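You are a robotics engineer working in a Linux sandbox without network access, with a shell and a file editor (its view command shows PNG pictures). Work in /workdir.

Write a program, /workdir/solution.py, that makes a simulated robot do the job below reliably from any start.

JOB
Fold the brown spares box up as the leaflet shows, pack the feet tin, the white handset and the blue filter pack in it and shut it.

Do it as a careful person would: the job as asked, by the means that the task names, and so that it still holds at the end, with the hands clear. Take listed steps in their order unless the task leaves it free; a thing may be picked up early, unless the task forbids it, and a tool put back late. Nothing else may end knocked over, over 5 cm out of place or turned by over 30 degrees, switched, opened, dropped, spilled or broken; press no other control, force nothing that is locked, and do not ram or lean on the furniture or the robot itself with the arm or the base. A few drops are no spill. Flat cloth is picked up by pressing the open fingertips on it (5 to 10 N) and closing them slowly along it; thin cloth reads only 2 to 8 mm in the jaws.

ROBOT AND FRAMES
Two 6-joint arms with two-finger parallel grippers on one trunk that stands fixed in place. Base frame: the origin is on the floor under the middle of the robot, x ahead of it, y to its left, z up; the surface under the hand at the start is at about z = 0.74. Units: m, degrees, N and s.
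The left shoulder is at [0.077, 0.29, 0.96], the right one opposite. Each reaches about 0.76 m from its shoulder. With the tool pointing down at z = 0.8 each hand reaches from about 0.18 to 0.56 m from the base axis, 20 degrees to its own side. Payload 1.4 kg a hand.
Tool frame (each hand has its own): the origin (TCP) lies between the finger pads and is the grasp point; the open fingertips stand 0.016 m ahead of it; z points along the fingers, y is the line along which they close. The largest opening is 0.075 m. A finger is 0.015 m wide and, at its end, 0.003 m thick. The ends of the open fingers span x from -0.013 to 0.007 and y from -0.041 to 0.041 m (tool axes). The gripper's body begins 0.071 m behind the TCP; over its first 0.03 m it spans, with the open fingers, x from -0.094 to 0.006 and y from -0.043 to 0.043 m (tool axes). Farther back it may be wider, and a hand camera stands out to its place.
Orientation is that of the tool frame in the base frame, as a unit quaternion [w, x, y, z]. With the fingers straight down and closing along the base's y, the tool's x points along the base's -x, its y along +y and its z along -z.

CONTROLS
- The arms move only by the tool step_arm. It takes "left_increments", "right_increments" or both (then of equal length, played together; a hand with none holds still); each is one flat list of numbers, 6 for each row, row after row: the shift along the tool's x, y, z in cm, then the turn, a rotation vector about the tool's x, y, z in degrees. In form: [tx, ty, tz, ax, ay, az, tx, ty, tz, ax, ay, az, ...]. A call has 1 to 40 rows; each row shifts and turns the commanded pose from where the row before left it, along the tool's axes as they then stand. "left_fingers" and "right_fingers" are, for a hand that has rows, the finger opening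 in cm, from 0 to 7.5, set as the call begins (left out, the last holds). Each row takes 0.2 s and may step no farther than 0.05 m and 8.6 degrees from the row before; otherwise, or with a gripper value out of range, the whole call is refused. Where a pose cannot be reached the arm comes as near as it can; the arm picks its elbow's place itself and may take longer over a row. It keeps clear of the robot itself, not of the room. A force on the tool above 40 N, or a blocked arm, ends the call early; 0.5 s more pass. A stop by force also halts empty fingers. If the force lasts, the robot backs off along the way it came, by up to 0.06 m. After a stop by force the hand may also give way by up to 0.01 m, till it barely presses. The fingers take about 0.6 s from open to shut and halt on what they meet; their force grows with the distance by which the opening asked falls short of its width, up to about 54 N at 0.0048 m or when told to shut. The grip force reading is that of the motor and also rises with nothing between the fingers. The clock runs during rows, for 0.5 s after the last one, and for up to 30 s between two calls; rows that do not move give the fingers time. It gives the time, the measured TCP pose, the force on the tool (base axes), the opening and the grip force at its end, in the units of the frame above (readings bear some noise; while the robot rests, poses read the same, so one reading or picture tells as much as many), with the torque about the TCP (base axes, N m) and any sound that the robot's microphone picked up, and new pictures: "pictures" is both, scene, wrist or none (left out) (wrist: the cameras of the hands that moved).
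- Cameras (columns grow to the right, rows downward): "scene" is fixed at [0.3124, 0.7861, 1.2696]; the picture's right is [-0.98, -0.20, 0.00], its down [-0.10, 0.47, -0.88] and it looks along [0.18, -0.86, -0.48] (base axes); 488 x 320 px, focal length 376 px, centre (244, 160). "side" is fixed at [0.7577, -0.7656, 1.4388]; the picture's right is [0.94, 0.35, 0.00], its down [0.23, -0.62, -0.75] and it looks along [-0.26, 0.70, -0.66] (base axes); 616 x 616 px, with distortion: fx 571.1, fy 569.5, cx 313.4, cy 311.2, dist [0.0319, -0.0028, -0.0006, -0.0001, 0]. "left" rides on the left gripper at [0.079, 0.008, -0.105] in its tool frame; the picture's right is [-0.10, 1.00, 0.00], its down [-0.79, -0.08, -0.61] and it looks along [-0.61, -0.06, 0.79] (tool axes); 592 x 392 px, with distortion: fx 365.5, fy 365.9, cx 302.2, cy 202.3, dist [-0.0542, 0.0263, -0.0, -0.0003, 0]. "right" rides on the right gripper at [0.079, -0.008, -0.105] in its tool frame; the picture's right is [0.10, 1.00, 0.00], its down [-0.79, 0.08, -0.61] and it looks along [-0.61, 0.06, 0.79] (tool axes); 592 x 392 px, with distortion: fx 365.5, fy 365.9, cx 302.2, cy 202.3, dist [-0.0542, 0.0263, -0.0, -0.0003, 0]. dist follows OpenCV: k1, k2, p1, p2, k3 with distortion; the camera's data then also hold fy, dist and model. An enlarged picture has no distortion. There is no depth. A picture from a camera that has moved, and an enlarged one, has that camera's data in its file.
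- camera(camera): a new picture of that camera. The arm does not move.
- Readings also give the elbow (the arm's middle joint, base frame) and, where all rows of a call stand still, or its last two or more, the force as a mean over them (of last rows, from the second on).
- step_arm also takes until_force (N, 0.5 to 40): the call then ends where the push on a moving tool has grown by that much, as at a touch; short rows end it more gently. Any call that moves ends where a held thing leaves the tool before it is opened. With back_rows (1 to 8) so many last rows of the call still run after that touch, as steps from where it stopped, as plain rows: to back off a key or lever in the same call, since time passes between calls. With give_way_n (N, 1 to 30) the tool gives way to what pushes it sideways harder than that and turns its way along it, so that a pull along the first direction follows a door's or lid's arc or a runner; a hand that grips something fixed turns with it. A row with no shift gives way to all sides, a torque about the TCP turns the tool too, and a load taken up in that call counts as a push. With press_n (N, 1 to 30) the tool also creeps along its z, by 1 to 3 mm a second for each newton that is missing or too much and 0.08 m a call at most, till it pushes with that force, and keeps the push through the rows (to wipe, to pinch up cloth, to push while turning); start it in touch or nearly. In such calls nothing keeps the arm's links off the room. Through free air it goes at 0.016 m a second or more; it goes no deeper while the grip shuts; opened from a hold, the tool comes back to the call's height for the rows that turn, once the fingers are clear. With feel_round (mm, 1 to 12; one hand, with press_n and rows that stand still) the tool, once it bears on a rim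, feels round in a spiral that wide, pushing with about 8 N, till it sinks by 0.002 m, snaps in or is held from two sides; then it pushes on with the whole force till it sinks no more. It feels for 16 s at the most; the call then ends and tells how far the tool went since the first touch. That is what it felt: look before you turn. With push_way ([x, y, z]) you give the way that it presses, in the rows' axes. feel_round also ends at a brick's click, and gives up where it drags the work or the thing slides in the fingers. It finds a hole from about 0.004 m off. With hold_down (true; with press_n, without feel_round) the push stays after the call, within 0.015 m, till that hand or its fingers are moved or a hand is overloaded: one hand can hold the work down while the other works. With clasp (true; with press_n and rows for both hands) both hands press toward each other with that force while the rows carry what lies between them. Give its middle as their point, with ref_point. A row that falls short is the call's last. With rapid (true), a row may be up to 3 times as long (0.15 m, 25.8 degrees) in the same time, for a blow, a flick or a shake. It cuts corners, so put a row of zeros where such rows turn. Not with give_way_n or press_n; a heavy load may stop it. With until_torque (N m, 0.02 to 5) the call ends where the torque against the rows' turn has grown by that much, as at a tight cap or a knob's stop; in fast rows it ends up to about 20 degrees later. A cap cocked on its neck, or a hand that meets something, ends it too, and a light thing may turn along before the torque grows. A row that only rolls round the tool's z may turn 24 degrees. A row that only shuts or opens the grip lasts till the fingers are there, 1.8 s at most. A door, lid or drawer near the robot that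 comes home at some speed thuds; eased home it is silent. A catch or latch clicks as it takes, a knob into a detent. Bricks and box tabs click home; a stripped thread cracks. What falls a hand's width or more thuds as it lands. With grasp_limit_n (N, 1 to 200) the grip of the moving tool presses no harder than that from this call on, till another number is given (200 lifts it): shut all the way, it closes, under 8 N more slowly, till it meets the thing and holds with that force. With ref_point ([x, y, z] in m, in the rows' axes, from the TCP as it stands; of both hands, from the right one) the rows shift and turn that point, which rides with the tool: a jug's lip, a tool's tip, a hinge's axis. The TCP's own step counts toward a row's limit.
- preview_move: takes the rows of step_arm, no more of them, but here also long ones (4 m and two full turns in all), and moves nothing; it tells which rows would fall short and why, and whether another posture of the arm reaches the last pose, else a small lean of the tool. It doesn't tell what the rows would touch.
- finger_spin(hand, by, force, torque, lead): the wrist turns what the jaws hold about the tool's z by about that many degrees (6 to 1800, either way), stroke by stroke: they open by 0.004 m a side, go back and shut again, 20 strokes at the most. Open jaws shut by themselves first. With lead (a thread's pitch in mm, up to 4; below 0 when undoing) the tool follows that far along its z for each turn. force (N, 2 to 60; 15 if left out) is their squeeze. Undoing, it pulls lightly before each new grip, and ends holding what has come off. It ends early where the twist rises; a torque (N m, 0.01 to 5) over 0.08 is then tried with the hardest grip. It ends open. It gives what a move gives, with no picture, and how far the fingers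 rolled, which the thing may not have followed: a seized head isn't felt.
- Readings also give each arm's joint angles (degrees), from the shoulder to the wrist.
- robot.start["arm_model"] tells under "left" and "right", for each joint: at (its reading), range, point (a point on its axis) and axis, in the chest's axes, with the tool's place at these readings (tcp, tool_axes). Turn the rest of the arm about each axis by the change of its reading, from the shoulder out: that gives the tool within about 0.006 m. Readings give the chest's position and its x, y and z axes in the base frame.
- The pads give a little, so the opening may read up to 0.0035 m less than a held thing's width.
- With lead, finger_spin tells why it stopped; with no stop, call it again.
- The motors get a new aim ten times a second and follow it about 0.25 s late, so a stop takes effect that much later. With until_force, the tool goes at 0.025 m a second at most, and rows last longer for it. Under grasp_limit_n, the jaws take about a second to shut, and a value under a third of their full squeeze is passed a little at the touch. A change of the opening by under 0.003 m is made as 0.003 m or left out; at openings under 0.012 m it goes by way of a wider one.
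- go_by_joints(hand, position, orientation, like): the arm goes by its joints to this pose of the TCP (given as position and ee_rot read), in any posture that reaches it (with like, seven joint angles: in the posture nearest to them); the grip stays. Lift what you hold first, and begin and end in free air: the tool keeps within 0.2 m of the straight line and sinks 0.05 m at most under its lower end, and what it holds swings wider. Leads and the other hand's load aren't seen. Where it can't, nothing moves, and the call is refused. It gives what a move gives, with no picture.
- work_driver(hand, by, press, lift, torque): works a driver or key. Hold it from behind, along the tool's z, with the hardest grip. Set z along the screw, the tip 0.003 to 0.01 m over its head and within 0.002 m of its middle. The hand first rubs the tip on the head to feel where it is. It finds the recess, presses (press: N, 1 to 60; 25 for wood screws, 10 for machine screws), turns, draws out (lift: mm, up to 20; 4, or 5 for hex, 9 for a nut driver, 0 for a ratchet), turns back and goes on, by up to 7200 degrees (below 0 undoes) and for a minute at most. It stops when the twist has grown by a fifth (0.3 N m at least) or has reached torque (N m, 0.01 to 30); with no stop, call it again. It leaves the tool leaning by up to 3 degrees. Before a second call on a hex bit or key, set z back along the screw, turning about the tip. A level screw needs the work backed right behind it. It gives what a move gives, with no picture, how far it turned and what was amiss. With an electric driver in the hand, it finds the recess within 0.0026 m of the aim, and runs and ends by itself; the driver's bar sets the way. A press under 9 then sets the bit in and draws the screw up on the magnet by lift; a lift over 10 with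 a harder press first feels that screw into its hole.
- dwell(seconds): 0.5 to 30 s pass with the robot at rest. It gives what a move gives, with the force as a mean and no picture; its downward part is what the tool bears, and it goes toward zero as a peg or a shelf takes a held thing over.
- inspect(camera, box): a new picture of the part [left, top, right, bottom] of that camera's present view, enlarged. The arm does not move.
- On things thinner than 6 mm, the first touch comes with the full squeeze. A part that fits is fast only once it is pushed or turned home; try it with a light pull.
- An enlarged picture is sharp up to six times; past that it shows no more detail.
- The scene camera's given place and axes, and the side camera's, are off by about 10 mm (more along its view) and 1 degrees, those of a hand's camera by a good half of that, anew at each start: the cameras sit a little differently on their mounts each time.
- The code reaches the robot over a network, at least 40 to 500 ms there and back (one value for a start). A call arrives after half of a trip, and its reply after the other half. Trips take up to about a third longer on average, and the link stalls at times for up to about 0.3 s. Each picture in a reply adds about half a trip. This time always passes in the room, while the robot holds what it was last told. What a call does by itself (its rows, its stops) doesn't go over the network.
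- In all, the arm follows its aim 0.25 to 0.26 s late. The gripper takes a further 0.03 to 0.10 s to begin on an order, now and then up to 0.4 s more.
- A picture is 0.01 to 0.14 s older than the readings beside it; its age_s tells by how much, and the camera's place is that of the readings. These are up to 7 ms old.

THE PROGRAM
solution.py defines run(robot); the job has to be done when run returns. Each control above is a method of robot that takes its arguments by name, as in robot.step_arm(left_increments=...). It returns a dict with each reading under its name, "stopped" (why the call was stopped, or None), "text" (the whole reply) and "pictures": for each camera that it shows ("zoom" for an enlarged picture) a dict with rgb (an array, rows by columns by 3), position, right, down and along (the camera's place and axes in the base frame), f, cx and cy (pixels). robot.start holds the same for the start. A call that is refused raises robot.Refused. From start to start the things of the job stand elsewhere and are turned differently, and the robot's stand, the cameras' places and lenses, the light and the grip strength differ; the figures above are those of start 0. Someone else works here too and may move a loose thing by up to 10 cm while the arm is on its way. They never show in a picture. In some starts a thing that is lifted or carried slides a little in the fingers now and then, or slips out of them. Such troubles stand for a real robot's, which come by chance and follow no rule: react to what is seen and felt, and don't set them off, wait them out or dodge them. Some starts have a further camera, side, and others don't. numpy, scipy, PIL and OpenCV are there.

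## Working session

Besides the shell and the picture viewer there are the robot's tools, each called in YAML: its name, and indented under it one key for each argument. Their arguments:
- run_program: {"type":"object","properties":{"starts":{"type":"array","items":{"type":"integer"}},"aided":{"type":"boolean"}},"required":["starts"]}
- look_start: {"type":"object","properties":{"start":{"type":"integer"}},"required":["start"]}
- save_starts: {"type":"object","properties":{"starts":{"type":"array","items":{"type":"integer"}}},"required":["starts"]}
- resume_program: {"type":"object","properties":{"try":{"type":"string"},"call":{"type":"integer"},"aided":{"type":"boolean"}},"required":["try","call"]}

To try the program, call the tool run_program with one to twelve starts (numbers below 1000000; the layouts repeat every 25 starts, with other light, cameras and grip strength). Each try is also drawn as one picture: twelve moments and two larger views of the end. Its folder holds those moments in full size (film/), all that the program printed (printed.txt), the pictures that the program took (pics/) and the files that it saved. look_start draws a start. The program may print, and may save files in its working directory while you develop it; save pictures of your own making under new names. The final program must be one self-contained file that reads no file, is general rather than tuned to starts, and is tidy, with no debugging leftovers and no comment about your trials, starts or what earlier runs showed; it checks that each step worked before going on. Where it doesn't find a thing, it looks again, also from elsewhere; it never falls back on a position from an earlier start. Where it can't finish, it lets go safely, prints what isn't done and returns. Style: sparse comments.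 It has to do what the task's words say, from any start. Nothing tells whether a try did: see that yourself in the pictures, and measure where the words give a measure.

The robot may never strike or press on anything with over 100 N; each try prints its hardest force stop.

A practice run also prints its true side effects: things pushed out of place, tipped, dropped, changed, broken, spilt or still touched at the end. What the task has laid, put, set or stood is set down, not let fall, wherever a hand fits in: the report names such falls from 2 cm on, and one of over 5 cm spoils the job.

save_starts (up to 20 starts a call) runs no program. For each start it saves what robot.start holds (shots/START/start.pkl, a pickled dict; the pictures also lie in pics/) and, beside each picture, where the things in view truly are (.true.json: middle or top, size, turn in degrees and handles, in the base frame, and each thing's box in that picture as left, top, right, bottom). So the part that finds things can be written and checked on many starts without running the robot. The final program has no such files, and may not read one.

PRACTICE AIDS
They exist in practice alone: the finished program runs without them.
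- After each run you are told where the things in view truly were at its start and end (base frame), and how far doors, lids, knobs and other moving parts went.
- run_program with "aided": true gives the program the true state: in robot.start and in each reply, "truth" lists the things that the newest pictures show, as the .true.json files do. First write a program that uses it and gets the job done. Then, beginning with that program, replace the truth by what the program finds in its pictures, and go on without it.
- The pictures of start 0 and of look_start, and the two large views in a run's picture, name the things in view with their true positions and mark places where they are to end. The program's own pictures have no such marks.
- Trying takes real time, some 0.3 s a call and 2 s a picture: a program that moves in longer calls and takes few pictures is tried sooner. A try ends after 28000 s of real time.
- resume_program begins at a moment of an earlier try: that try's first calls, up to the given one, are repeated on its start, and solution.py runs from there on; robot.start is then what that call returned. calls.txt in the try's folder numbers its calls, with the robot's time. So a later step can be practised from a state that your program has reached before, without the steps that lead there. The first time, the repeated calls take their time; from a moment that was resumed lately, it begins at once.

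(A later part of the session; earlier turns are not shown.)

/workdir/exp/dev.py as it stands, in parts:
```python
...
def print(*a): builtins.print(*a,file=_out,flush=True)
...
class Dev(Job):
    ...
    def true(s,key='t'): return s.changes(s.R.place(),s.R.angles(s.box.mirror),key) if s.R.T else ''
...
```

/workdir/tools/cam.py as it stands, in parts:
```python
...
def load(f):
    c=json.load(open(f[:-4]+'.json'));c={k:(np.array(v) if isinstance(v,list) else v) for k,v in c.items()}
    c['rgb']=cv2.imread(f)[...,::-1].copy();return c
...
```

```bash
cd /workdir && cat src/70_fold.py src/80_job.py
```

```text
# ---------------------------------------------------------------- folding

class Folder(Worker):
    """The single moves that fold the box."""

    def crease_frame(self, name):
        """Axes on a crease that lies on the table: x out along its panel, y along the crease."""
        panel = PANELS[name]
        out = cross(UP, panel.axis)[:2]
        return self.box.frame.sub(*panel.hinge[:2], out, (0, 1) if out[0] else (-1, 0))

    def slide(self, place):
        """Slides the blank along under the fingertips of both hands."""
        start, mirror = self.box.place, self.box.mirror
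        change = np.r_[place[:2] - start[:2], wrap(place[2] - start[2], 2 * np.pi)]

        def pose(c, t, z=CARD, press=0.0, pull=0.0):
            here, ahead = (box_frame(*(start + change * u), mirror).at(c.x, c.y, z) for u in (t, t + 0.1))
            force = pull * unit(ahead - here) - press * UP
            return here, tool_axes(c.heading, c.lean, c.toward), np.r_[force, 0, 0, 0]

        plans = {hand: self.plan(lambda c: [{hand: ([pose(c, 0, 70), pose(c, 1, 70), pose(c, 1)], 0)}],
                                 x=(-20, 30, 60, 2), y=spot, heading=(-70, 0, 70, 4), lean=(0, 0, 45, 15),
                                 toward=(-70, 0, 70, 0))
                 for hand, spot in ((self.front_hand, (-55, -30, 10, 2)), (self.back_hand, (180, 230, 270, 2)))}

        def both(*points, **options):
            self.arms.move({h: [pose(c, *point) for point in points] for h, c in plans.items()}, **options)

        self.arms.travel({h: pose(c, 0, 80) for h, c in plans.items()}, fingers=0, grasp_limit_n=HARD)
        both((0, 12), rest=0)
        both((0, CARD), (0, CARD, 8), step=0.004)
        both(*[(t, CARD, 8, 5) for t in (0.1, 0.4, 0.7, 1.0)], step=0.008)
        both((1, CARD), (1, 15), (1, 100))

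    def pinch(self, name, length, along, top, pitch=(-20, 0, 20, 10), inside=48, headings=(90, -90)):
        """One fingertip presses just inside a crease while the other lifts the panel by its edge."""
        arms, frame, angle = self.arms, self.crease_frame(name), self.box.angles[name]
        if name == "inner":
            frame, angle = frame.sub(-RIDGE / 2, 0, (1, 0), (0, 1)), angle + self.box.angles["ridge"]

        def stages(c):
            poses = [frame.pose(-back, c.y, z, c.heading, roll, c.pitch, width / 2, (0, 0, -press))
                     for back, z, roll, width, press in ((17, 80, 0, 75, 0), (22, 3, -2, 75, 20),
                                                         (22, 3, 33, 55, 25), (inside, 3, 33, 15, 25))]
            return [{c.hand: (poses, 75)}]

        nearest = self.back_hand if PANELS[name].parent == "lid" else self.front_hand
        c = self.plan(stages, hand={nearest: 0, other(nearest): 1}, heading=dict.fromkeys(headings, 0),
                      y=along, pitch=pitch)
        hand = c.hand

        def pose(tip, roll, width, press=0.0, share=1.0):
            return frame.pose(*tip, c.heading, roll, c.pitch, width / 2, (0, 0, -press), share)

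        def inner_tip():
            p, R = arms.pose(hand)
            closing = R[:, 1] * np.sign(R[:, 1] @ frame.axes[:, 0])
            return np.r_[frame.local(p - closing * arms.opening(hand) / 2000)[:2], floor + CARD]

        def span(roll):
            rise = length * sind(angle) + back * sind(roll) - (back + edge) * sind(first)
            return back * cosd(roll) + np.sqrt(max(length ** 2 - rise ** 2, 0)) + CARD / 2 * sind(angle)

        flat, steep = angle < 10, angle > 50
        floor = 6 * abs(sind(c.pitch))
        edge = max(length * cosd(angle), 0) + CARD / 2 * sind(angle)
        tip = vec(-min(69 - edge, 22 if flat else inside), c.y, floor + 1)
        first, last = 2 if steep else -2, 27 if flat or name == "inner" else 33
        arms.travel({hand: pose(tip + (5, 0, 80), first, 75)}, fingers=75, rest=0)
        self.go(hand, pose(tip + (5, 0, 10), first, 75))
        self.go(hand, pose(tip, first, 75), step=0.004)
        press = pose(tip, first, 75, 20, 0.1 if flat else 1.0 if steep else 0.7)[2]
        arms.bear(hand, press)
        tip = inner_tip()
        arms.bear(hand, press, pose(tip, first, edge - tip[0]), rest=2, fingers=edge - tip[0] - 8,
                  grasp_limit_n=17 if flat else 12)
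        tip, back = inner_tip(), arms.opening(hand) - edge
        try:
            for rolls in np.array_split(np.linspace(first, last, 6)[1:], 1 if angle < 25 else 2):
                self.go(hand, *[pose(tip, roll, span(roll) - 3, 25) for roll in rolls], turn=8,
                        fingers=span(rolls[-1]) - 6)
            least = max(back * sind(top) / sind(top - last) + 4, 12)
            while angle >= 25 and arms.opening(hand) > least + 3:
                before = arms.opening(hand)
                width = max(before - 9, least)
                self.go(hand, pose(tip, last, width, 25), fingers=width)
                if arms.opening(hand) > before - 3:
                    break
        except Hindered:
            tip = inner_tip()
        widths = np.linspace(arms.opening(hand), 75, 4)[1:]
        for roll, width, press in zip((0.65 * last, 0.3 * last, 0), widths, (17, 17, 8)):
            self.go(hand, pose(tip, roll, width, press), fingers=width, turn=8, rest=0)
        self.go(hand, pose(tip, 0, 75), pose(tip + 12 * UP, 0, 75), pose(tip + 80 * UP, 0, 75), rest=0)

    def push_side(self, k, depth=None):
        """Pushes a raised side inward; given a depth, right over and down to it, to set its crease."""
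        frame, angle = self.crease_frame(("side", k)), self.box.angles["side", k]
        if depth:
            sweep = [(80, 1), (100, 3), (120, 4), (135, 5)]
            presses = [(142, 10), (146, 14), (148, 17), (152, 20), (154, 23), (157, 25), (160, 27), (160, 30)]
        else:
            sweep, presses = [(75, 0), (90, 1)], []

        def pose(c, a, push=0.0):
            x, z = polar(38, a) + polar(3, a - 90) + (0, 2)
            fx, fz = polar(push, min(a + 100, 258))
            return frame.pose(x, c.y, z, c.heading, c.lean, c.pitch, push=(fx, 0, fz))

        def start(c, z):
            return frame.pose(WALL * cosd(angle) + 17, c.y, z, c.heading, c.lean, c.pitch)

        c = self.plan_held(lambda c: ([start(c, 85), start(c, 22), pose(c, *(sweep + presses)[-1])], 0),
                           hold_y=(160, 185, 230, 3), hand={self.front_hand: 0}, heading={90: 0, -90: 0},
                           y=(-35, -20, 0, 2), lean=(-20, -15, 20, 8), pitch=(-10, 0, 20, 8))
        self.begin_held(c, start(c, 85), 0)
        self.go(c.hand, start(c, 22), rest=0)
        self.go(c.hand, *[pose(c, a, push) for a, push in sweep], step=0.006)
        for a, push in presses:
            self.go(c.hand, pose(c, a, push), rest=2)
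            if frame.local(self.arms.pose(c.hand)[0])[2] < depth:
                break
        self.go(c.hand, *[pose(c, a) for a, _ in (sweep + presses[:1])[::-1]], pose(c, 65),
                raised(pose(c, 65), 0.06), step=0.015, rest=0)

    def sweep_ear(self, k, end, top):
        """Sweeps an ear round, nearly flat against its side, so that it springs back square."""
        frame = self.box.frame.sub(k * HALF, end * EAR_HINGE, (-k, 0), (0, end))
        slant, angle = 40 * cosd(self.box.angles["side", k]), self.box.angles["ear", k, end]
        radius = 36 if end == BACK else 42

        def pose(c, a, gap=0.0, push=0.0):
            heading, normal = c.heading + c.turn * a, polar(1, -a)
            finger = frame.local(finger_points(frame.pose(0, 0, 24, heading, c.lean_x, c.lean_y), 0))
            lead = (finger[finger[:, 2] < WALL + 1, :2] @ normal).max() + CARD / 2 + gap
            x, y = polar(radius, 90 - a) - lead * normal - (slant, 0)
            return frame.pose(x, y, 24, heading, c.lean_x, c.lean_y, push=(*(push * normal), 0))

        def work(c):
            return [raised(pose(c, angle, 9), 0.06), pose(c, angle, 9), pose(c, 90), pose(c, top)], 0

        hand = self.back_hand if end == BACK else self.front_hand
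        c = self.plan_held(work, hold_y=(-45, -25 * end, 45, 2), hand={hand: 0},
                           heading=(35, 70, 110, 4) if k == NEAR else (90, 150, 200, 3),
                           turn=(-0.75, 0, 0, 2), lean_x=(-30, 0, 25, 6), lean_y=(-35, -10, 15, 6))
        self.begin_held(c, raised(pose(c, angle, 9), 0.06), 0)
        self.go(hand, pose(c, angle, 9), step=0.015, rest=0)
        self.go(hand, *[pose(c, a, push=0.9) for a in np.linspace(angle, top, 12)], step=0.012)
        self.go(hand, *[pose(c, a) for a in (150, 120, 95, 75)], raised(pose(c, 75), 0.07), rest=0)

    def plan_front(self, poses, opening):
        return self.plan_held(lambda c: (poses, opening), hold_y=(10, 35, 50, 2), hand={self.front_hand: 0})

    def crease_ridge(self):
        """Raises the front wall, then bends it at its top crease with the jaws right up to that."""
        frame, hand = self.crease_frame("front"), self.front_hand
        wall, ridge, inner = (self.box.angles[name] for name in ("front", "ridge", "inner"))

        def held(angle, lean, beyond, lift=0.0, seat=0.0):
            x, z = polar(WALL, angle) + polar(beyond, 90 + lean) + (0, CARD / 2)
            fx, fz = polar(lift, angle + 90) - polar(seat, 90 + lean)
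            return frame.pose(x, -15, z, 90, lean, push=(fx, 0, fz))

        def at_edge(beyond):
            x, z = polar(WALL, wall) + polar(RIDGE, wall + ridge) + polar(beyond, wall + ridge + inner)
            return frame.pose(x, -15, max(z + 2, 15), 90, first)

        def go(*poses, **options):
            self.go(hand, *poses, step=0.008, rest=2, **options)

        first = np.clip(wall + ridge + inner - 90, -50, 15)
        c = self.plan_front([at_edge(30), held(88, 15, 36), held(35, 12, 65), held(0, 18, 2)], 26)
        self.begin_held(c, raised(at_edge(60), 0.07), 24)
        self.go(hand, at_edge(60), step=0.015, rest=0)
        go(at_edge(30))
        self.squeeze(hand, 0, 15)
        if not 1.2 < self.arms.opening(hand) < 6:
            raise Hindered("the jaws missed the inner wall")
        go(*[held(a, max(lean, first), 36, 1.5)
             for a, lean in ((12, -48), (25, -40), (45, -22), (65, -2), (86, 13)) if a > wall])
        go(held(65, -8, 36), held(42, -28, 36))
        self.squeeze(hand, 26)
        go(held(42, -28, 2))
        self.squeeze(hand, 0)
        go(*[held(42 - 40 * t, -28 + 46 * t, 2, seat=4) for t in (0.25, 0.5, 0.75, 1)])
        go(held(0, 18, 2, seat=7), fingers=7)
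        self.squeeze(hand, 0)
        go(held(20, 16, 3), held(35, 12, 3))
        self.squeeze(hand, 30)
        self.go(hand, held(35, 12, 75), step=0.015, rest=0)

    def roll_front(self):
        """Stands the front wall up, rolls it over the ears and presses its tabs into their slots."""
        frame, hand = self.crease_frame("front"), self.front_hand

        def behind(angle, lean, width, push=0.0, height=37):
            x, z = polar(height, angle) + polar(CARD / 2, angle - 90) + (0, CARD / 2)
            fx, fz = polar(push, angle + 90)
            return frame.pose(x, -15, z, 90, lean, 0, -width / 2, (fx, 0, fz))

        def astride(angle, width, z, press=0.0):
            x = CARD / 2 + 1.5 * z * cosd(angle)
            return frame.pose(x, -15, z, 90, 0, 0, -width / 2, (0, 0, -press), -1)

        def on_ridge(z):
            return frame.pose(-5, -5, z, 130)

        def go(*poses, **options):
            self.go(hand, *poses, step=0.008, rest=2, **options)

        start = frame.pose(65, -15, 30, 90, -50, 0, -37)
        c = self.plan_front([start, behind(83, -50, 75), astride(81, 45, 28), on_ridge(50)], 45)
        self.begin_held(c, raised(start, 0.07), 75)
        self.go(hand, start, behind(max(self.box.angles["front"] - 15, 6), -50, 75))
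        go(behind(50, -50, 75, 1), behind(70, -50, 75, 2.5), behind(83, -50, 75, 3))
        for lean, width in ((-50, 62), (-50, 50), (-40, 45)):
            go(behind(81, lean, width, 2.5), fingers=width, grasp_limit_n=20)
        go(behind(81, -20, 45, 1, 28), astride(81, 45, 28, 6))
        for angle, width, z in ((83, 35, 20), (86, 25, 17), (88, 16, 17)):
            go(astride(angle, width, z, 9), fingers=width)
        go(astride(90, 10, 12), fingers=0, grasp_limit_n=HARD)
        for width in (13, 6, 13, 6, 10, 13, 50):
            self.squeeze(hand, width)
        self.go(hand, astride(90, 10, 65), step=0.015, rest=0)
        self.go(hand, on_ridge(60), fingers=0, rest=2)
        self.go(hand, on_ridge(50), step=0.004)
        for force in (10, 18, 25):
            self.arms.bear(hand, -force * UP, rest=2)

    def raise_lid(self):
        """Sets the flap's crease, then lifts the lid by it, pulling so that the back wall folds."""
        frame, hand = self.box.frame, self.back_hand
        angle = self.box.angles["back"] + self.box.angles["lid"]
        first = np.clip(angle + self.box.angles["flap"] - 80, -30, 20)

        def pose(c, a, lean, beyond=18.0, pull=0.0, out=0.0):
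            y, z = polar(WALL + LID, a) + polar(beyond, 90 + lean) + (HALF + out, CARD / 2)
            return frame.pose(c.x, y, z, 180, c.lean_x, lean, push=(0, *polar(pull, a + 11)))

        def work(c):
            return [raised(pose(c, angle, first, out=18), 0.07), pose(c, angle, first, out=18), pose(c, 0, 24),
                    pose(c, 45, 20), pose(c, c.top, c.last)], 40

        c = self.plan_held(work, hold_y=(-25, -15, 10, 2), hand={hand: 0}, x=(-20, 0, 30, 2), top=(65, 82, 82, 8),
                           last=(5, 15, 20, 2), lean_x=(-25, 0, 0, 4))
        self.begin_held(c, raised(pose(c, angle, first, out=18), 0.07), 40)
        self.go(hand, pose(c, angle, first, out=18), step=0.015)
        self.go(hand, pose(c, angle, first), step=0.008, rest=0)
        self.go(hand, pose(c, angle, first), fingers=0, grasp_limit_n=20, rest=4)
        if not 1.2 < self.arms.opening(hand) < 8:
            raise Hindered("the jaws missed the flap")
        if angle < 10:
            self.go(hand, *[pose(c, 0, lean) for lean in np.linspace(first, 24, 5)], grasp_limit_n=HARD)
        self.go(hand, *[pose(c, a, np.interp(a, (0, 45, c.top), (24, 20, c.last)), pull=4)
                        for a in np.linspace(angle + 8, c.top, 8)], step=0.012, grasp_limit_n=25)
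        self.go(hand, pose(c, 60, 15), pose(c, 48, 12), pose(c, 36, 5), step=0.012)
        self.squeeze(hand, 44)
        self.go(hand, pose(c, 36, 5, 70), pose(c, 36, 5, 70, out=60), rest=0)

    def shut_lid(self):
        """One hand swings the lid over, then backs the box while the other tucks the flap in."""
        arms, frame, back, front = self.arms, self.box.frame, self.back_hand, self.front_hand
        angle, flap = self.box.angles["back"] + 0.8 * self.box.angles["lid"], self.box.angles["flap"]

        def hinge(a):
            return polar(WALL, min(a, 90)) + (HALF, CARD / 2)

        def under(c, a, gap=6.0, push=0.8):
            lean = np.interp(a, (35, 90), (-45, c.lean))
            along = max(270 + lean, 180 + a)
            y, z = hinge(a) + polar(LID, a) + polar(36, along) + polar(gap, along + 90)
            return frame.pose(c.x, y, z, 180, c.lean_x, lean, push=(0, *polar(push, a + 90)))

        def on_lid(c, a, radius, gap=3.0):
            y, z = hinge(a) + polar(radius, a) + polar(gap, a - 90)
            return frame.pose(c.x, y, z, 180, c.lean_x, c.lean, push=(0, *polar(0.9, a + 90)))

        def backing(c, y, z, push=0.0):
            return frame.pose(10, y, z, 180, c.lean_x, c.lean, push=(0, -push, 0))

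        def astride(y, z, lean, push=(0, 0)):
            y, z = polar(16, lean) + (y, z)
            return frame.pose(0, y, z, 180, 0, lean, push=(0, *push))

        def on_flap(a, fold, gap=2.5, push=0.0):
            tip = hinge(a) + polar(LID, a) + polar(20, a + fold) + polar(gap, a + fold - 90)
            return astride(*tip, max(a - 134, 27), polar(push, a + fold + 90))

        def work(c):
            return [under(c, angle, 35), under(c, 90), on_lid(c, 133, 128)], 0

        halfway = frame.world(Shape({**self.box.angles, "back": 90, "lid": 42}).rim(carried_by(["lid"]))[0])
        c = self.plan_held(work, halfway, 8, hold_x=(8, 12, 16, 1), hold_y=(-20, -15, -10, 1),
                           hold_heading=(170, 180, 190, 1), hold_lean_x=(-10, 0, 10, 3),
                           hold_lean_y=(28, 35, 36, 1), hand={back: 0}, x=(-10, 0, 30, 3),
                           lean=(-40, -20, -15, 4), lean_x=(-25, 0, 0, 4))
        self.begin_held(c, raised(under(c, angle, 60), 0.08), 0)
        self.go(back, under(c, angle, 60, 0), under(c, angle, 14, 0), step=0.015, rest=0)
        self.go(back, *[under(c, a) for a in np.linspace(angle + 3, 90, 6)],
                *[on_lid(c, a, 128) for a in (100, 111, 122, 133)], step=0.012)
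        radius = np.linalg.norm(frame.local(arms.pose(back)[0])[1:] - hinge(90))
        arms.bear(front, NO_PUSH)
        p, R = arms.pose(front)
        self.go(front, (p + 0.004 * UP, R), (p + 0.008 * UP - 0.09 * R[:, 2], R),
                frame.pose(0, -150, 110, 180, 0, 30), step=0.02, rest=0)
        self.go(back, on_lid(c, 142, radius), on_lid(c, 151, radius), step=0.012)
        self.go(front, on_flap(151, flap, 35), on_flap(151, flap, 12), fingers=30, rest=0)
        self.go(front, on_flap(153, flap + 8, push=0.8), step=0.005)
        self.go(back, on_lid(c, 151, radius, 25)[:2], backing(c, HALF + 20, 75), backing(c, HALF + 20, 34), rest=0)
        self.go(back, backing(c, HALF + 4, 34), step=0.005)
        tuck = [on_flap(158, max(flap + 8, 82), push=1.5), on_flap(162, 104, push=4)]
        arms.move({front: tuck, back: [backing(c, HALF + 3, 34, push) for push in (1.5, 4)]}, step=0.005)
        self.go(front, on_flap(166, 112, push=4), on_flap(170, 110, push=4), step=0.005)
        arms.move({front: [astride(-76, 54, 25), astride(-83, 53, 5)], back: [backing(c, HALF + 4, 34)]}, step=0.005)
        self.go(front, astride(-84, 49, 0, (0, -5)), step=0.005, rest=2)
        self.go(back, backing(c, HALF + 15, 34))


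# ---------------------------------------------------------------- the job

class Job(Folder):
    def place_blank(self, place):
        def near(slack):
            off = self.box.place - place
            return np.hypot(*off[:2]) < 0.01 * slack and abs(wrap(np.degrees(off[2]))) < 3 * slack

        self.repeat("sliding the blank within reach", lambda: self.slide(place), lambda: near(1),
                    will_do=lambda: near(4))

    def fold_sides(self):
        angles = self.box.angles
        for k in (NEAR, FAR):
            side = "side", k
            self.repeat("raising a side", lambda: self.pinch(side, WALL, (-40, 0, 40, 3), 135),
                        lambda: angles[side] > 50, [side], tries=8)
        for k in (NEAR, FAR):
            side, depths = ("side", k), iter((22, 19, 16))
            self.repeat("setting a side upright", lambda: self.push_side(k, next(depths)),
                        lambda: angles[side] > 83, carried_by([side]), 3, lambda: angles[side] > 74)

    def fold_ear(self, k, end):
        angles, ear = self.box.angles, ("ear", k, end)
        least, tops = (87, iter(range(182, 210, 7))) if end == BACK else (82, iter(range(172, 200, 7)))
        self.repeat("turning an ear in", lambda: self.sweep_ear(k, end, next(tops)),
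                    lambda: angles[ear] > least, [("side", k), ear], will_do=lambda: angles[ear] > least - 8)

    def fold_front(self):
        angles, wall = self.box.angles, ("front", "ridge", "inner")
        self.repeat("lifting the inner wall's edge",
                    lambda: self.pinch("inner", INNER + RIDGE / 2, (-13, -12, -11, 3), 75, (14, 15, 16, 1), 20, [90]),
                    lambda: sum(angles[name] for name in wall) > 21, ["inner"], tries=8)
        for k in (NEAR, FAR):
            self.repeat("setting a side upright", lambda: self.push_side(k, 0),
                        lambda: angles["side", k] > 84, [("side", k)], 1, lambda: True)
        self.repeat("creasing the wall's top", self.crease_ridge, lambda: angles["ridge"] > 35, wall)
        self.arms.heard = ""
        self.repeat("locking the front wall", self.roll_front, lambda: "click" in self.arms.heard, wall)

    def crease_lid(self):
        angles = self.box.angles
        for k in (NEAR, FAR):
            wing = "wing", k
            self.repeat("folding a wing of the lid", lambda: self.pinch(wing, WING, (200, 226, 252, 3), 170),
                        lambda: angles[wing] > 84, [wing], 7, lambda: angles[wing] > 78)
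        self.repeat("folding the lid's flap", lambda: self.pinch("flap", FLAP, (-14, -12, -10, 3), 95, (13, 15, 17, 1), 30, [90]),
                    lambda: angles["flap"] > 28, ["flap"], tries=7)

    def close(self):
        angles, lid = self.box.angles, ("back", "lid", "flap")
        self.repeat("raising the back wall", self.raise_lid, lambda: angles["back"] > 15, lid)
        self.repeat("shutting the lid", self.shut_lid, lambda: angles["back"] + angles["lid"] > 174, lid)
```

```bash
cd /workdir && cat exp/dev.py exp/b1.py tools/build.sh tools/resume.py tools/last.sh tools/lib.py tools/dry.py tools/tfollow.py tools/layouts.py
```

```text
import pickle, traceback, builtins, time
_out=open('out.txt','w')
def print(*a): builtins.print(*a,file=_out,flush=True)
np.set_printoptions(precision=1, suppress=True, linewidth=200)
def short(n): return n if isinstance(n,str) else n[0][0]+'NF'[n[1]<0]+('' if len(n)<3 else 'bf'[n[2]<0])
def true_name(n,m):
    if isinstance(n,str): return {'front':'front wall','ridge':'wall top','inner':'inner wall','back':'back wall','lid':'lid','flap':'lid flap'}.get(n)
    w='right' if n[1]*m>0 else 'left'
    return {'side':w+' side','wing':w+' lid wing','ear':w+(' back ear' if n[-1]>0 else ' front ear')}.get(n[0])
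class Log:
    def __init__(s,robot):
        s._r=robot; s.start=robot.start; s.Refused=robot.Refused; s.T={}; s.fresh=set(); s.log=[('start',{},s.strip(robot.start))]; s.old={}; s.npic=0
    def strip(s,r):
        s.T.update({t['name']:t for t in r.get('truth',[])})
        if 'truth' in r: s.fresh={t['name'] for t in r['truth']}
        return {k:v for k,v in r.items() if k!='pictures'}
    def __getattr__(s,n):
        def f(**k):
            r=getattr(s._r,n)(**k); s.log.append((n,k,s.strip(r)))
            if r.get('heard'): print('   heard',r['heard'])
            if r.get('stopped'): print('   [%d] STOP'%(len(s.log)-1),r['stopped'][:90])
            return r
        return f
    def angles(s,m): return {n:s.T[k]['now'] for n in PANELS if (k:='brown spares box '+str(true_name(n,m))) in s.T}
    def place(s):
        T=s.T;b=T['brown spares box'];y=np.radians(b['yaw']);R2=rot(2,y)[:2,:2];M=[[1,0,0],[0,1,0],[0,0,.057]];r=[0,0,0]
        for n,p in (('right side',(.0865,0)),('left side',(-.0865,0)),('back wall',(0,.0865)),('front wall',(0,-.0865))):
            if 'brown spares box '+n in s.fresh:
                d=R2@p;M+=[[1,0,-d[1]],[0,1,d[0]]];r+=list(vec(*T['brown spares box '+n]['pivot'][:2])-b['centre'][:2]-d)
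        return np.r_[b['centre'][:2],y+np.pi/2]+np.linalg.lstsq(M,r,rcond=None)[0]
def pl(p): return '%.0f,%.0f,%.1f'%(p[0]*1000,p[1]*1000,wrap(np.degrees(p[2])))
def opt(k,d=None): return globals().get(k,d)
class Dev(Job):
    def __init__(s,robot):
        s.R=Log(robot);super().__init__(s.R);s.marks={};s.n0=0;s.old={};s.looks=[];s.shots=[]
        if opt('SIM'): s.arms.cal={h:np.r_[np.zeros(17),-1,-1] for h in HANDS};SAG[:]=0;PLAY[:]=1e-5;DROOP[:]=0
        if opt('STATE'):
            m=pickle.loads(STATE);s.n0=m['call'];s.arms.__dict__.update(m['arms']);s.R.T=m['T'];s.box.__dict__.update(m['box']);s.__dict__.update(m['job'])
    def n(s): return s.n0+len(s.R.log)-1
    def mark(s,name):
        s.marks[name]=pickle.dumps(dict(call=s.n(),T=s.R.T,arms={k:v for k,v in s.arms.__dict__.items() if k not in('robot','reading')},box=s.box.__dict__,
            job={k:v for k,v in s.__dict__.items() if k not in('R','arms','box','marks','n0','old','looks','shots')}))
        pickle.dump(s.marks,open('marks.pkl','wb'));print('==',name,s.n())
    def changes(s,place,angles,key):
        d={'at':pl(place),**{short(n):str(round(a)) for n,a in angles.items()}};o=s.old.get(key,{});s.old[key]=d
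        return ' '.join(f'{k}={v}' for k,v in d.items() if o.get(k,'0')!=v)
    def true(s,key='t'): return s.changes(s.R.place(),s.R.angles(s.box.mirror),key) if s.R.T else ''
    def adopt(s): s.box.place=s.R.place();s.box.angles.update(s.R.angles(s.box.mirror))
    def views_from(s,poses):
        if opt('SIM'): s.arms.travel(poses,fingers=75,rest=2);return []
        V=super().views_from(poses)
        for v in V: v.n=s.n();s.shots.append(dict(n=s.n(),hand=v.hand,way=v.way,i=len(s.R.log)-1))
        return V
    def survey(s):
        if opt('SIM'):
            s.box.mirror=1 if np.sin(s.R.place()[2])<0 else -1;s.adopt();return
        V=super().survey();print('found',pl(s.box.place),'agree %.2f'%s.box.agreement(V),s.true())
        if s.R.T:
            tie(s.arms,s.box,s.R.place());s.box.refine(V,(3,2));print('tied',pl(s.box.place))
        return V
    def look(s,*creases):
        before=(s.box.place.copy(),dict(s.box.angles));k=len(s.shots)
        if opt('SIM') or opt('TRUTH'): s.box.follow=lambda *a:s.adopt()
        try: V=super().look(*creases)
        finally:
            s.box.__dict__.pop('follow',0)
            s.looks.append(dict(n=s.n(),shots=s.shots[k:],creases=creases,before=before,after=(s.box.place.copy(),dict(s.box.angles)),true=(s.R.place(),s.R.angles(s.box.mirror)) if s.R.T else None,fresh=s.R.fresh,cal=dict(s.arms.cal),mirror=s.box.mirror))
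        off=''
        if s.R.T:
            d=s.box.place-s.R.place();d[2]=np.radians(wrap(np.degrees(d[2])))
            off=' '.join([f'!at{pl(d)}']*bool(np.hypot(*d[:2])>.002 or abs(d[2])>.015)+[f'!{short(n)}={a:.0f}' for n,a in s.R.angles(s.box.mirror).items() if abs(a-s.box.angles[n])>4])
        print(s.n(),'>',s.changes(s.box.place,s.box.angles,'v'),off);s.true()
        if opt('SIM') and opt('SNAP'): SIM.snap(at=(0,.05,.03),fl=560,size=(330,250))
        return V
    def plan(s,stages,**r):
        t=time.time();c=choose(s.arms,s.obstacles,stages,r,s.rng);f=[x.name for x in traceback.extract_stack() if not x.name.startswith(('plan','<'))][-1]
        if opt('VERBOSE') or c.room<20: print('  plan',f,*[f'{k}={v:.2g}' if isinstance(v,float) and abs(v)<1 else f'{k}={v:.0f}' if isinstance(v,float) else v for k,v in vars(c).items() if isinstance(v,(float,str,int))])
        if c.room<-10: raise Hindered('no room')
        return c
    def go(s,hand,*poses,**k):
        super().go(hand,*poses,**k);f=[x for x in traceback.extract_stack() if x.name in opt('TRACE',())]
        if f: B=s.box.frame;print(' ',s.n(),f[0].name[:5],hand[0],B.local(s.arms.pose(hand)[0]).round(),'w%.0f'%s.arms.opening(hand),np.round(s.arms.reading[hand+'_force']@B.axes),s.true())
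def tie(arms,box,place):
    """moves my world frame onto the true one"""
    d=wrap(place[2]-box.place[2],2*np.pi);Rz=rot(2,d)
    for h in HANDS:
        c=arms.cal[h].copy();q=solve_joints(h,vec(.38,.1*HANDS[h],.76),tool_axes(0));want=np.r_[place[:2],0]+Rz@(true_pose(h,q,c)[0]-np.r_[box.place[:2],0])
        c[0]+=d;c[6:9]+=want-true_pose(h,q,c)[0];arms.cal[h]=c
    box.place=place.copy()
def run(robot):
    J=Dev(robot)
    try: body(J)
    except Exception: print(''.join(l+'\n' for l in traceback.format_exc().splitlines() if l.startswith('  File') or not l.startswith(' '))[-400:])
    finally:
        pickle.dump(J.R.log,open('log.pkl','wb'));pickle.dump(dict(shots=J.shots,looks=J.looks,balances=J.balances,cal=J.arms.cal),open('looks.pkl','wb'));print('end',J.n(),J.true('e'))
def body(J):
    steps=dict(survey=J.survey,placed=lambda:J.place_blank(vec(*opt('XY',(.38,.04)),-np.pi/2)*(1,J.box.mirror,J.box.mirror)),sides=J.fold_sides,
        ears=lambda:[J.fold_ear(k,e) for e in (BACK,FRONT) for k in (NEAR,FAR)],front=J.fold_front,creased=J.crease_lid,shut=J.close)
    for n in opt('STEPS') or steps: steps[n]();J.mark(n)
#!/bin/bash
cd /workdir; cat src/[0-8]*.py exp/dev.py - > solution.py; python3 -m py_compile solution.py
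import sys,glob,pickle
d=sorted(glob.glob(f'/workdir/runs/{sys.argv[1]}*'))[-1]
m=pickle.load(open(d+'/marks.pkl','rb'))[sys.argv[2]]
print('STATE=',repr(m));print(d.split('/')[-1],'call',pickle.loads(m)['call'],file=sys.stderr)
#!/bin/bash
d=$(ls -d /workdir/runs/${3}*/ | sort -V | tail -1); echo $d; tail -${1:-70} $d/out.txt | /workdir/tools/tidy.sh $2
import sys,glob,pickle,json
sys.path.insert(0,'/workdir/tools')
for _f in sorted(glob.glob('/workdir/src/[0-8]*.py')): exec(compile(open(_f).read(),_f,'exec'))
np.set_printoptions(precision=2,suppress=True,linewidth=200)
from mont import mont
from cam import load,truth
def q2R(q): return Rotation.from_quat([q[1],q[2],q[3],q[0]]).as_matrix()
def rdir(n): return sorted(glob.glob(f'/workdir/runs/{n}*'))[-1]
def getlog(n): return pickle.load(open(rdir(n)+'/log.pkl','rb'))
def rpose(r,h): R=q2R(r[h+'_ee_rot']);return np.array(r[h+'_position'])+R@TIP,R
class FakeArms(Arms):
    def __init__(s,cal): s.cal=dict(cal);s.way={};s.goal={h:None for h in HANDS}
class Run:
    """a finished try: R.view(shot), R.looks, R.survey()"""
    def __init__(s,n):
        s.dir=rdir(n);s.__dict__.update(pickle.load(open(s.dir+'/looks.pkl','rb')));s.log=getlog(n);s.arms=FakeArms(s.cal);s.file={}
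        for h in HANDS:
            F=sorted(glob.glob(s.dir+f'/pics/*_{h}.png'),key=lambda f:int(f.split('/')[-1].split('_')[0]));S=[x for x in s.shots if x['hand']==h]
            for x,f in zip(S,F[len(F)-len(S):]): s.file[x['n'],h]=f
    def view(s,x,bal=True):
        s.arms.reading=s.log[x['i']][2];s.arms.way[x['hand']]=x['way'];c=load(s.file[x['n'],x['hand']]);v=View(s.arms,x['hand'],c);v.rgb=c['rgb']
        if bal: v.balance(*s.balances[v.hand])
        return v
    def survey(s): return [s.view(x) for x in s.shots[:2*len(SURVEY)]]
def overlay(v,box,k=2,col=(0,255,0),im=None):
    im=cv2.resize(v.rgb,None,fx=k,fy=k,interpolation=cv2.INTER_CUBIC) if im is None else im
    P,_,o,i=Shape(box.angles).outline(box.frame.local(v.place()[0]))
    for p in v.pixels(box.frame.world(P[o|i])): cv2.circle(im,tuple(np.clip((p+.5)*k,-9,9999).astype(int).tolist()),0 if k<2 else 1,col,-1)
    return im
import sys,os,time,runpy
sys.path.insert(0,'/workdir/tools')
from sim import *
from mont import mont
os.makedirs('/tmp/dry',exist_ok=True);os.chdir('/tmp/dry')
S=eval('Sim(%s)'%(sys.argv[1] if len(sys.argv)>1 else ''));t=time.time()
runpy.run_path('/workdir/solution.py',dict(SIM=S))['run'](S)
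if S.shots: mont(S.shots[-12:],'/workdir/view/m.png',min(4,len(S.shots)))
os.system("cat /tmp/dry/out.txt | /workdir/tools/tidy.sh");print('sim',round(S.d.time),'s in',round(time.time()-t))
exec(open('/workdir/tools/lib.py').read())
import multiprocessing as mp,time
cv2.setNumThreads(1)
def short(n): return n if isinstance(n,str) else n[0][0]+'NF'[n[1]<0]+('' if len(n)<3 else 'bf'[n[2]<0])
RS={n:Run(n) for n in sys.argv[2:]}
def fit(n,i):
    R=RS[n];l=R.looks[i];R.arms.cal=dict(l['cal']);V=[R.view(x) for x in l['shots']];b=Box();b.mirror=l['mirror'];b.place=l['before'][0].copy();b.angles=dict(l['before'][1]);T=l['true'] or l['after']
    if not l['creases']: b.place=T[0]+vec(.01,-.01,.05)
    hoped=l.get('hoped') or ({c:T[1].get(c,0)+6 for c in l['creases']} if len(l['creases'])>1 else None)
    t=time.time();b.follow(V,list(l['creases']),hoped);return b,V,l,T,time.time()-t
def one(a):
    b,V,l,T,t=fit(*a);d=b.place-T[0];d=vec(1000*d[0],1000*d[1],wrap(np.degrees(d[2])))
    return a,d,[(short(c),b.angles[c],T[1].get(c,0)) for c in l['creases']],b.agreement(V),t
if __name__=='__main__':
  with mp.Pool(2) as p: out=p.map(one,[(n,i) for n,R in RS.items() for i,l in enumerate(R.looks) if l['shots']])
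  E={}
  for a,d,A,g,t in out:
    for c,x,y in A: E.setdefault(c,[]).append(x-y)
    if np.abs(d).max()>3 or any(abs(x-y)>float(sys.argv[1]) for c,x,y in A) or g<.8: print(*a,d.round(1),*['%s=%.0f(%.0f)'%x for x in A],'%.2f'%g)
  D=np.array([o[1] for o in out]);print(len(out),'pose',np.median(D,0),np.median(abs(D),0),'t %.1f'%np.mean([o[4] for o in out]),*['%s %.1f/%.1f'%(c,np.median(e),np.median(np.abs(e))) for c,e in E.items()])
exec(open('/workdir/tools/lib.py').read())
import cam,os
ims=[];S=eval(sys.argv[1]);res=float(sys.argv[2])
for s in S:
    f=f'shots/{s}/pics/';c=load(glob.glob(f+'*side.png')[0] if glob.glob(f+'*side.png') else glob.glob(f+'*scene.png')[0])
    im=cam.ortho(c,(.85,.55,.74),(0,-1,0),(-1,0,0),int(1.15/res),int(.72/res),res)
    for x in (.2,.3,.4,.5,.6,.7):
        for y in np.arange(-.5,.55,.1): cv2.circle(im,(int((.55-y)/res),int((.85-x)/res)),1+(abs(y)<.01 and x==.4),(0,255,0),-1)
    ims.append(im)
mont(ims,'view/a.png',int(sys.argv[3]),labels=[str(s) for s in S])
```

```bash
cd /workdir && python3 tools/layouts.py "range(25)" .003 5 && ls runs | tail -12 && cat tools/cam.py tools/mont.py && python3 -c "
import json,glob
f=glob.glob('shots/0/pics/*side.true.json')[0]
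for t in json.load(open(f)) if isinstance(json.load(open(f)),list) else json.load(open(f))['things']: print(t)
" | cut -c1-260 | head -30
```

```text
041_start0
042_start0
043_start0
044_start0
045_start0
046_start0
047_start0
048_start0
049_start4
050_start4
051_start4
052_start4
import numpy as np, cv2, json, glob
def proj(c,P):
    P=np.asarray(P,float)-c['position']
    z=P@np.asarray(c['along']);x=P@np.asarray(c['right'])/z;y=P@np.asarray(c['down'])/z
    if 'dist' in c:
        k1,k2,p1,p2,k3=c['dist'];r2=np.minimum(x*x+y*y,3);g=1+k1*r2+k2*r2**2+k3*r2**3
        x,y=x*g+2*p1*x*y+p2*(r2+2*x*x),y*g+p1*(r2+2*y*y)+2*p2*x*y
    uv=np.stack([c['f']*x+c['cx'],c.get('fy',c['f'])*y+c['cy']],-1)
    uv[z<0.01]=-1e4
    return uv
def ortho(c,O,ex,ey,w,h,res):
    u,v=np.meshgrid(np.arange(w),np.arange(h))
    P=np.asarray(O)+u[...,None]*res*np.asarray(ex)+v[...,None]*res*np.asarray(ey)
    uv=(proj(c,P)-0.5).astype(np.float32)
    return cv2.remap(c['rgb'],uv[...,0],uv[...,1],cv2.INTER_LINEAR)
def load(f):
    c=json.load(open(f[:-4]+'.json'));c={k:(np.array(v) if isinstance(v,list) else v) for k,v in c.items()}
    c['rgb']=cv2.imread(f)[...,::-1].copy();return c
def truth(s):
    T={}
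    for f in glob.glob(f'/workdir/shots/{s}/pics/*.true.json'):
        for t in json.load(open(f))['things']: T[t['name']]=t
    return T
import sys
from PIL import Image, ImageDraw
def mont(files,out,cols,scale=1.0,labels=None):
    ims=[Image.open(f).convert('RGB') if isinstance(f,str) else Image.fromarray(f) for f in files]
    w=int(max(i.width for i in ims)*scale);h=int(max(i.height for i in ims)*scale)
    rows=(len(ims)+cols-1)//cols
    M=Image.new('RGB',(w*cols,h*rows))
    for k,i in enumerate(ims):
        i=i.resize((int(i.width*scale),int(i.height*scale)),Image.LANCZOS)
        d=ImageDraw.Draw(i); t=labels[k] if labels else (files[k][-30:] if isinstance(files[k],str) else str(k))
        d.rectangle([0,0,6*len(t)+4,12],fill=(0,0,0)); d.text((2,1),t,fill=(255,255,0))
        M.paste(i,((k%cols)*w,(k//cols)*h))
    M.save(out)
if __name__=='__main__':
    mont(sys.argv[4:],sys.argv[1],int(sys.argv[2]),float(sys.argv[3]))
{'name': 'brown spares box', 'centre': [0.451, -0.047, 0.742], 'size': [0.173, 0.173, 0.003], 'yaw': -158.0, 'tilt': 0, 'foot_top_z': [0.74, 0.744], 'box': [246, 278, 347, 342]}
{'name': 'feet tin', 'centre': [0.399, 0.304, 0.752], 'size': [0.055, 0.055, 0.024], 'yaw': -49.0, 'tilt': 0, 'foot_top_z': [0.74, 0.764], 'box': [322, 194, 346, 216]}
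{'name': 'brown spares box inside', 'top': [0.451, -0.048, 0.744], 'size': [0.146, 0.136], 'yaw': -158.0}
{'name': 'white handset', 'centre': [0.643, 0.059, 0.748], 'size': [0.038, 0.115, 0.017], 'yaw': 117.0, 'tilt': 0, 'foot_top_z': [0.74, 0.757], 'box': [382, 284, 446, 306]}
{'name': 'blue filter pack', 'centre': [0.663, -0.431, 0.75], 'size': [0.045, 0.07, 0.02], 'yaw': -158.0, 'tilt': 0, 'foot_top_z': [0.74, 0.76], 'box': [319, 503, 359, 564]}
{'name': 'brown spares box right back ear', 'centre': [0.39, -0.188, 0.742], 'handles': [[0.401, -0.204, 0.742]], 'moves': 'turns', 'axis': [-0.93, -0.37, 0.0], 'pivot': [0.38, -0.165, 0.742], 'now': -0.0, 'shut_open': [90.0, 0.0], 'box': [219, 341, 244, 365]}
{'name': 'brown spares box inner wall', 'centre': [0.391, 0.102, 0.742], 'handles': [[0.385, 0.115, 0.742]], 'moves': 'turns', 'axis': [0.93, 0.37, 0.01], 'pivot': [0.399, 0.082, 0.742], 'now': -0.0, 'shut_open': [90.0, 0.0], 'box': [255, 249, 338, 263]}
{'name': 'brown spares box right side', 'centre': [0.349, -0.088, 0.742], 'moves': 'turns', 'axis': [-0.37, 0.93, 0.0], 'pivot': [0.371, -0.079, 0.742], 'now': 0.1, 'shut_open': [90.0, 0.0], 'box': [220, 280, 252, 343]}
{'name': 'brown spares box wall top', 'centre': [0.4, 0.079, 0.742], 'moves': 'turns', 'axis': [0.93, 0.37, 0.01], 'pivot': [0.401, 0.075, 0.742], 'now': -0.0, 'shut_open': [90.0, 0.0], 'box': [255, 262, 339, 266]}
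{'name': 'brown spares box right front ear', 'centre': [0.308, 0.016, 0.742], 'handles': [[0.303, 0.038, 0.742]], 'moves': 'turns', 'axis': [0.93, 0.37, 0.0], 'pivot': [0.318, -0.011, 0.742], 'now': 0.0, 'shut_open': [90.0, 0.0], 'box': [230, 263, 253, 281]}
{'name': 'brown spares box front wall', 'centre': [0.41, 0.055, 0.742], 'moves': 'turns', 'axis': [0.93, 0.37, 0.01], 'pivot': [0.418, 0.033, 0.742], 'now': -0.0, 'shut_open': [90.0, 0.0], 'box': [252, 263, 342, 280]}
{'name': 'brown spares box right lid wing', 'centre': [0.44, -0.285, 0.742], 'handles': [[0.433, -0.298, 0.742]], 'moves': 'turns', 'axis': [-0.37, 0.93, 0.0], 'pivot': [0.455, -0.275, 0.742], 'now': 0.0, 'shut_open': [90.0, 0.0], 'box': [216, 365, 247, 441]}
{'name': 'brown spares box back wall', 'centre': [0.492, -0.148, 0.742], 'moves': 'turns', 'axis': [-0.93, -0.37, -0.01], 'pivot': [0.483, -0.127, 0.742], 'now': 0.0, 'shut_open': [90.0, 0.0], 'box': [244, 340, 348, 363]}
{'name': 'brown spares box left front ear', 'centre': [0.51, 0.098, 0.743], 'handles': [[0.493, 0.115, 0.743]], 'moves': 'turns', 'axis': [0.93, 0.37, 0.01], 'pivot': [0.521, 0.071, 0.743], 'now': -0.0, 'shut_open': [90.0, 0.0], 'box': [341, 260, 363, 279]}
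{'name': 'brown spares box lid', 'centre': [0.531, -0.245, 0.742], 'moves': 'turns', 'axis': [-0.93, -0.37, -0.01], 'pivot': [0.5, -0.169, 0.742], 'now': -0.0, 'shut_open': [90.0, 0.0], 'box': [239, 359, 354, 445]}
{'name': 'brown spares box left back ear', 'centre': [0.592, -0.107, 0.743], 'handles': [[0.591, -0.128, 0.743]], 'moves': 'turns', 'axis': [-0.93, -0.37, -0.01], 'pivot': [0.584, -0.083, 0.743], 'now': -0.0, 'shut_open': [90.0, 0.0], 'box': [348, 338, 373, 36
```

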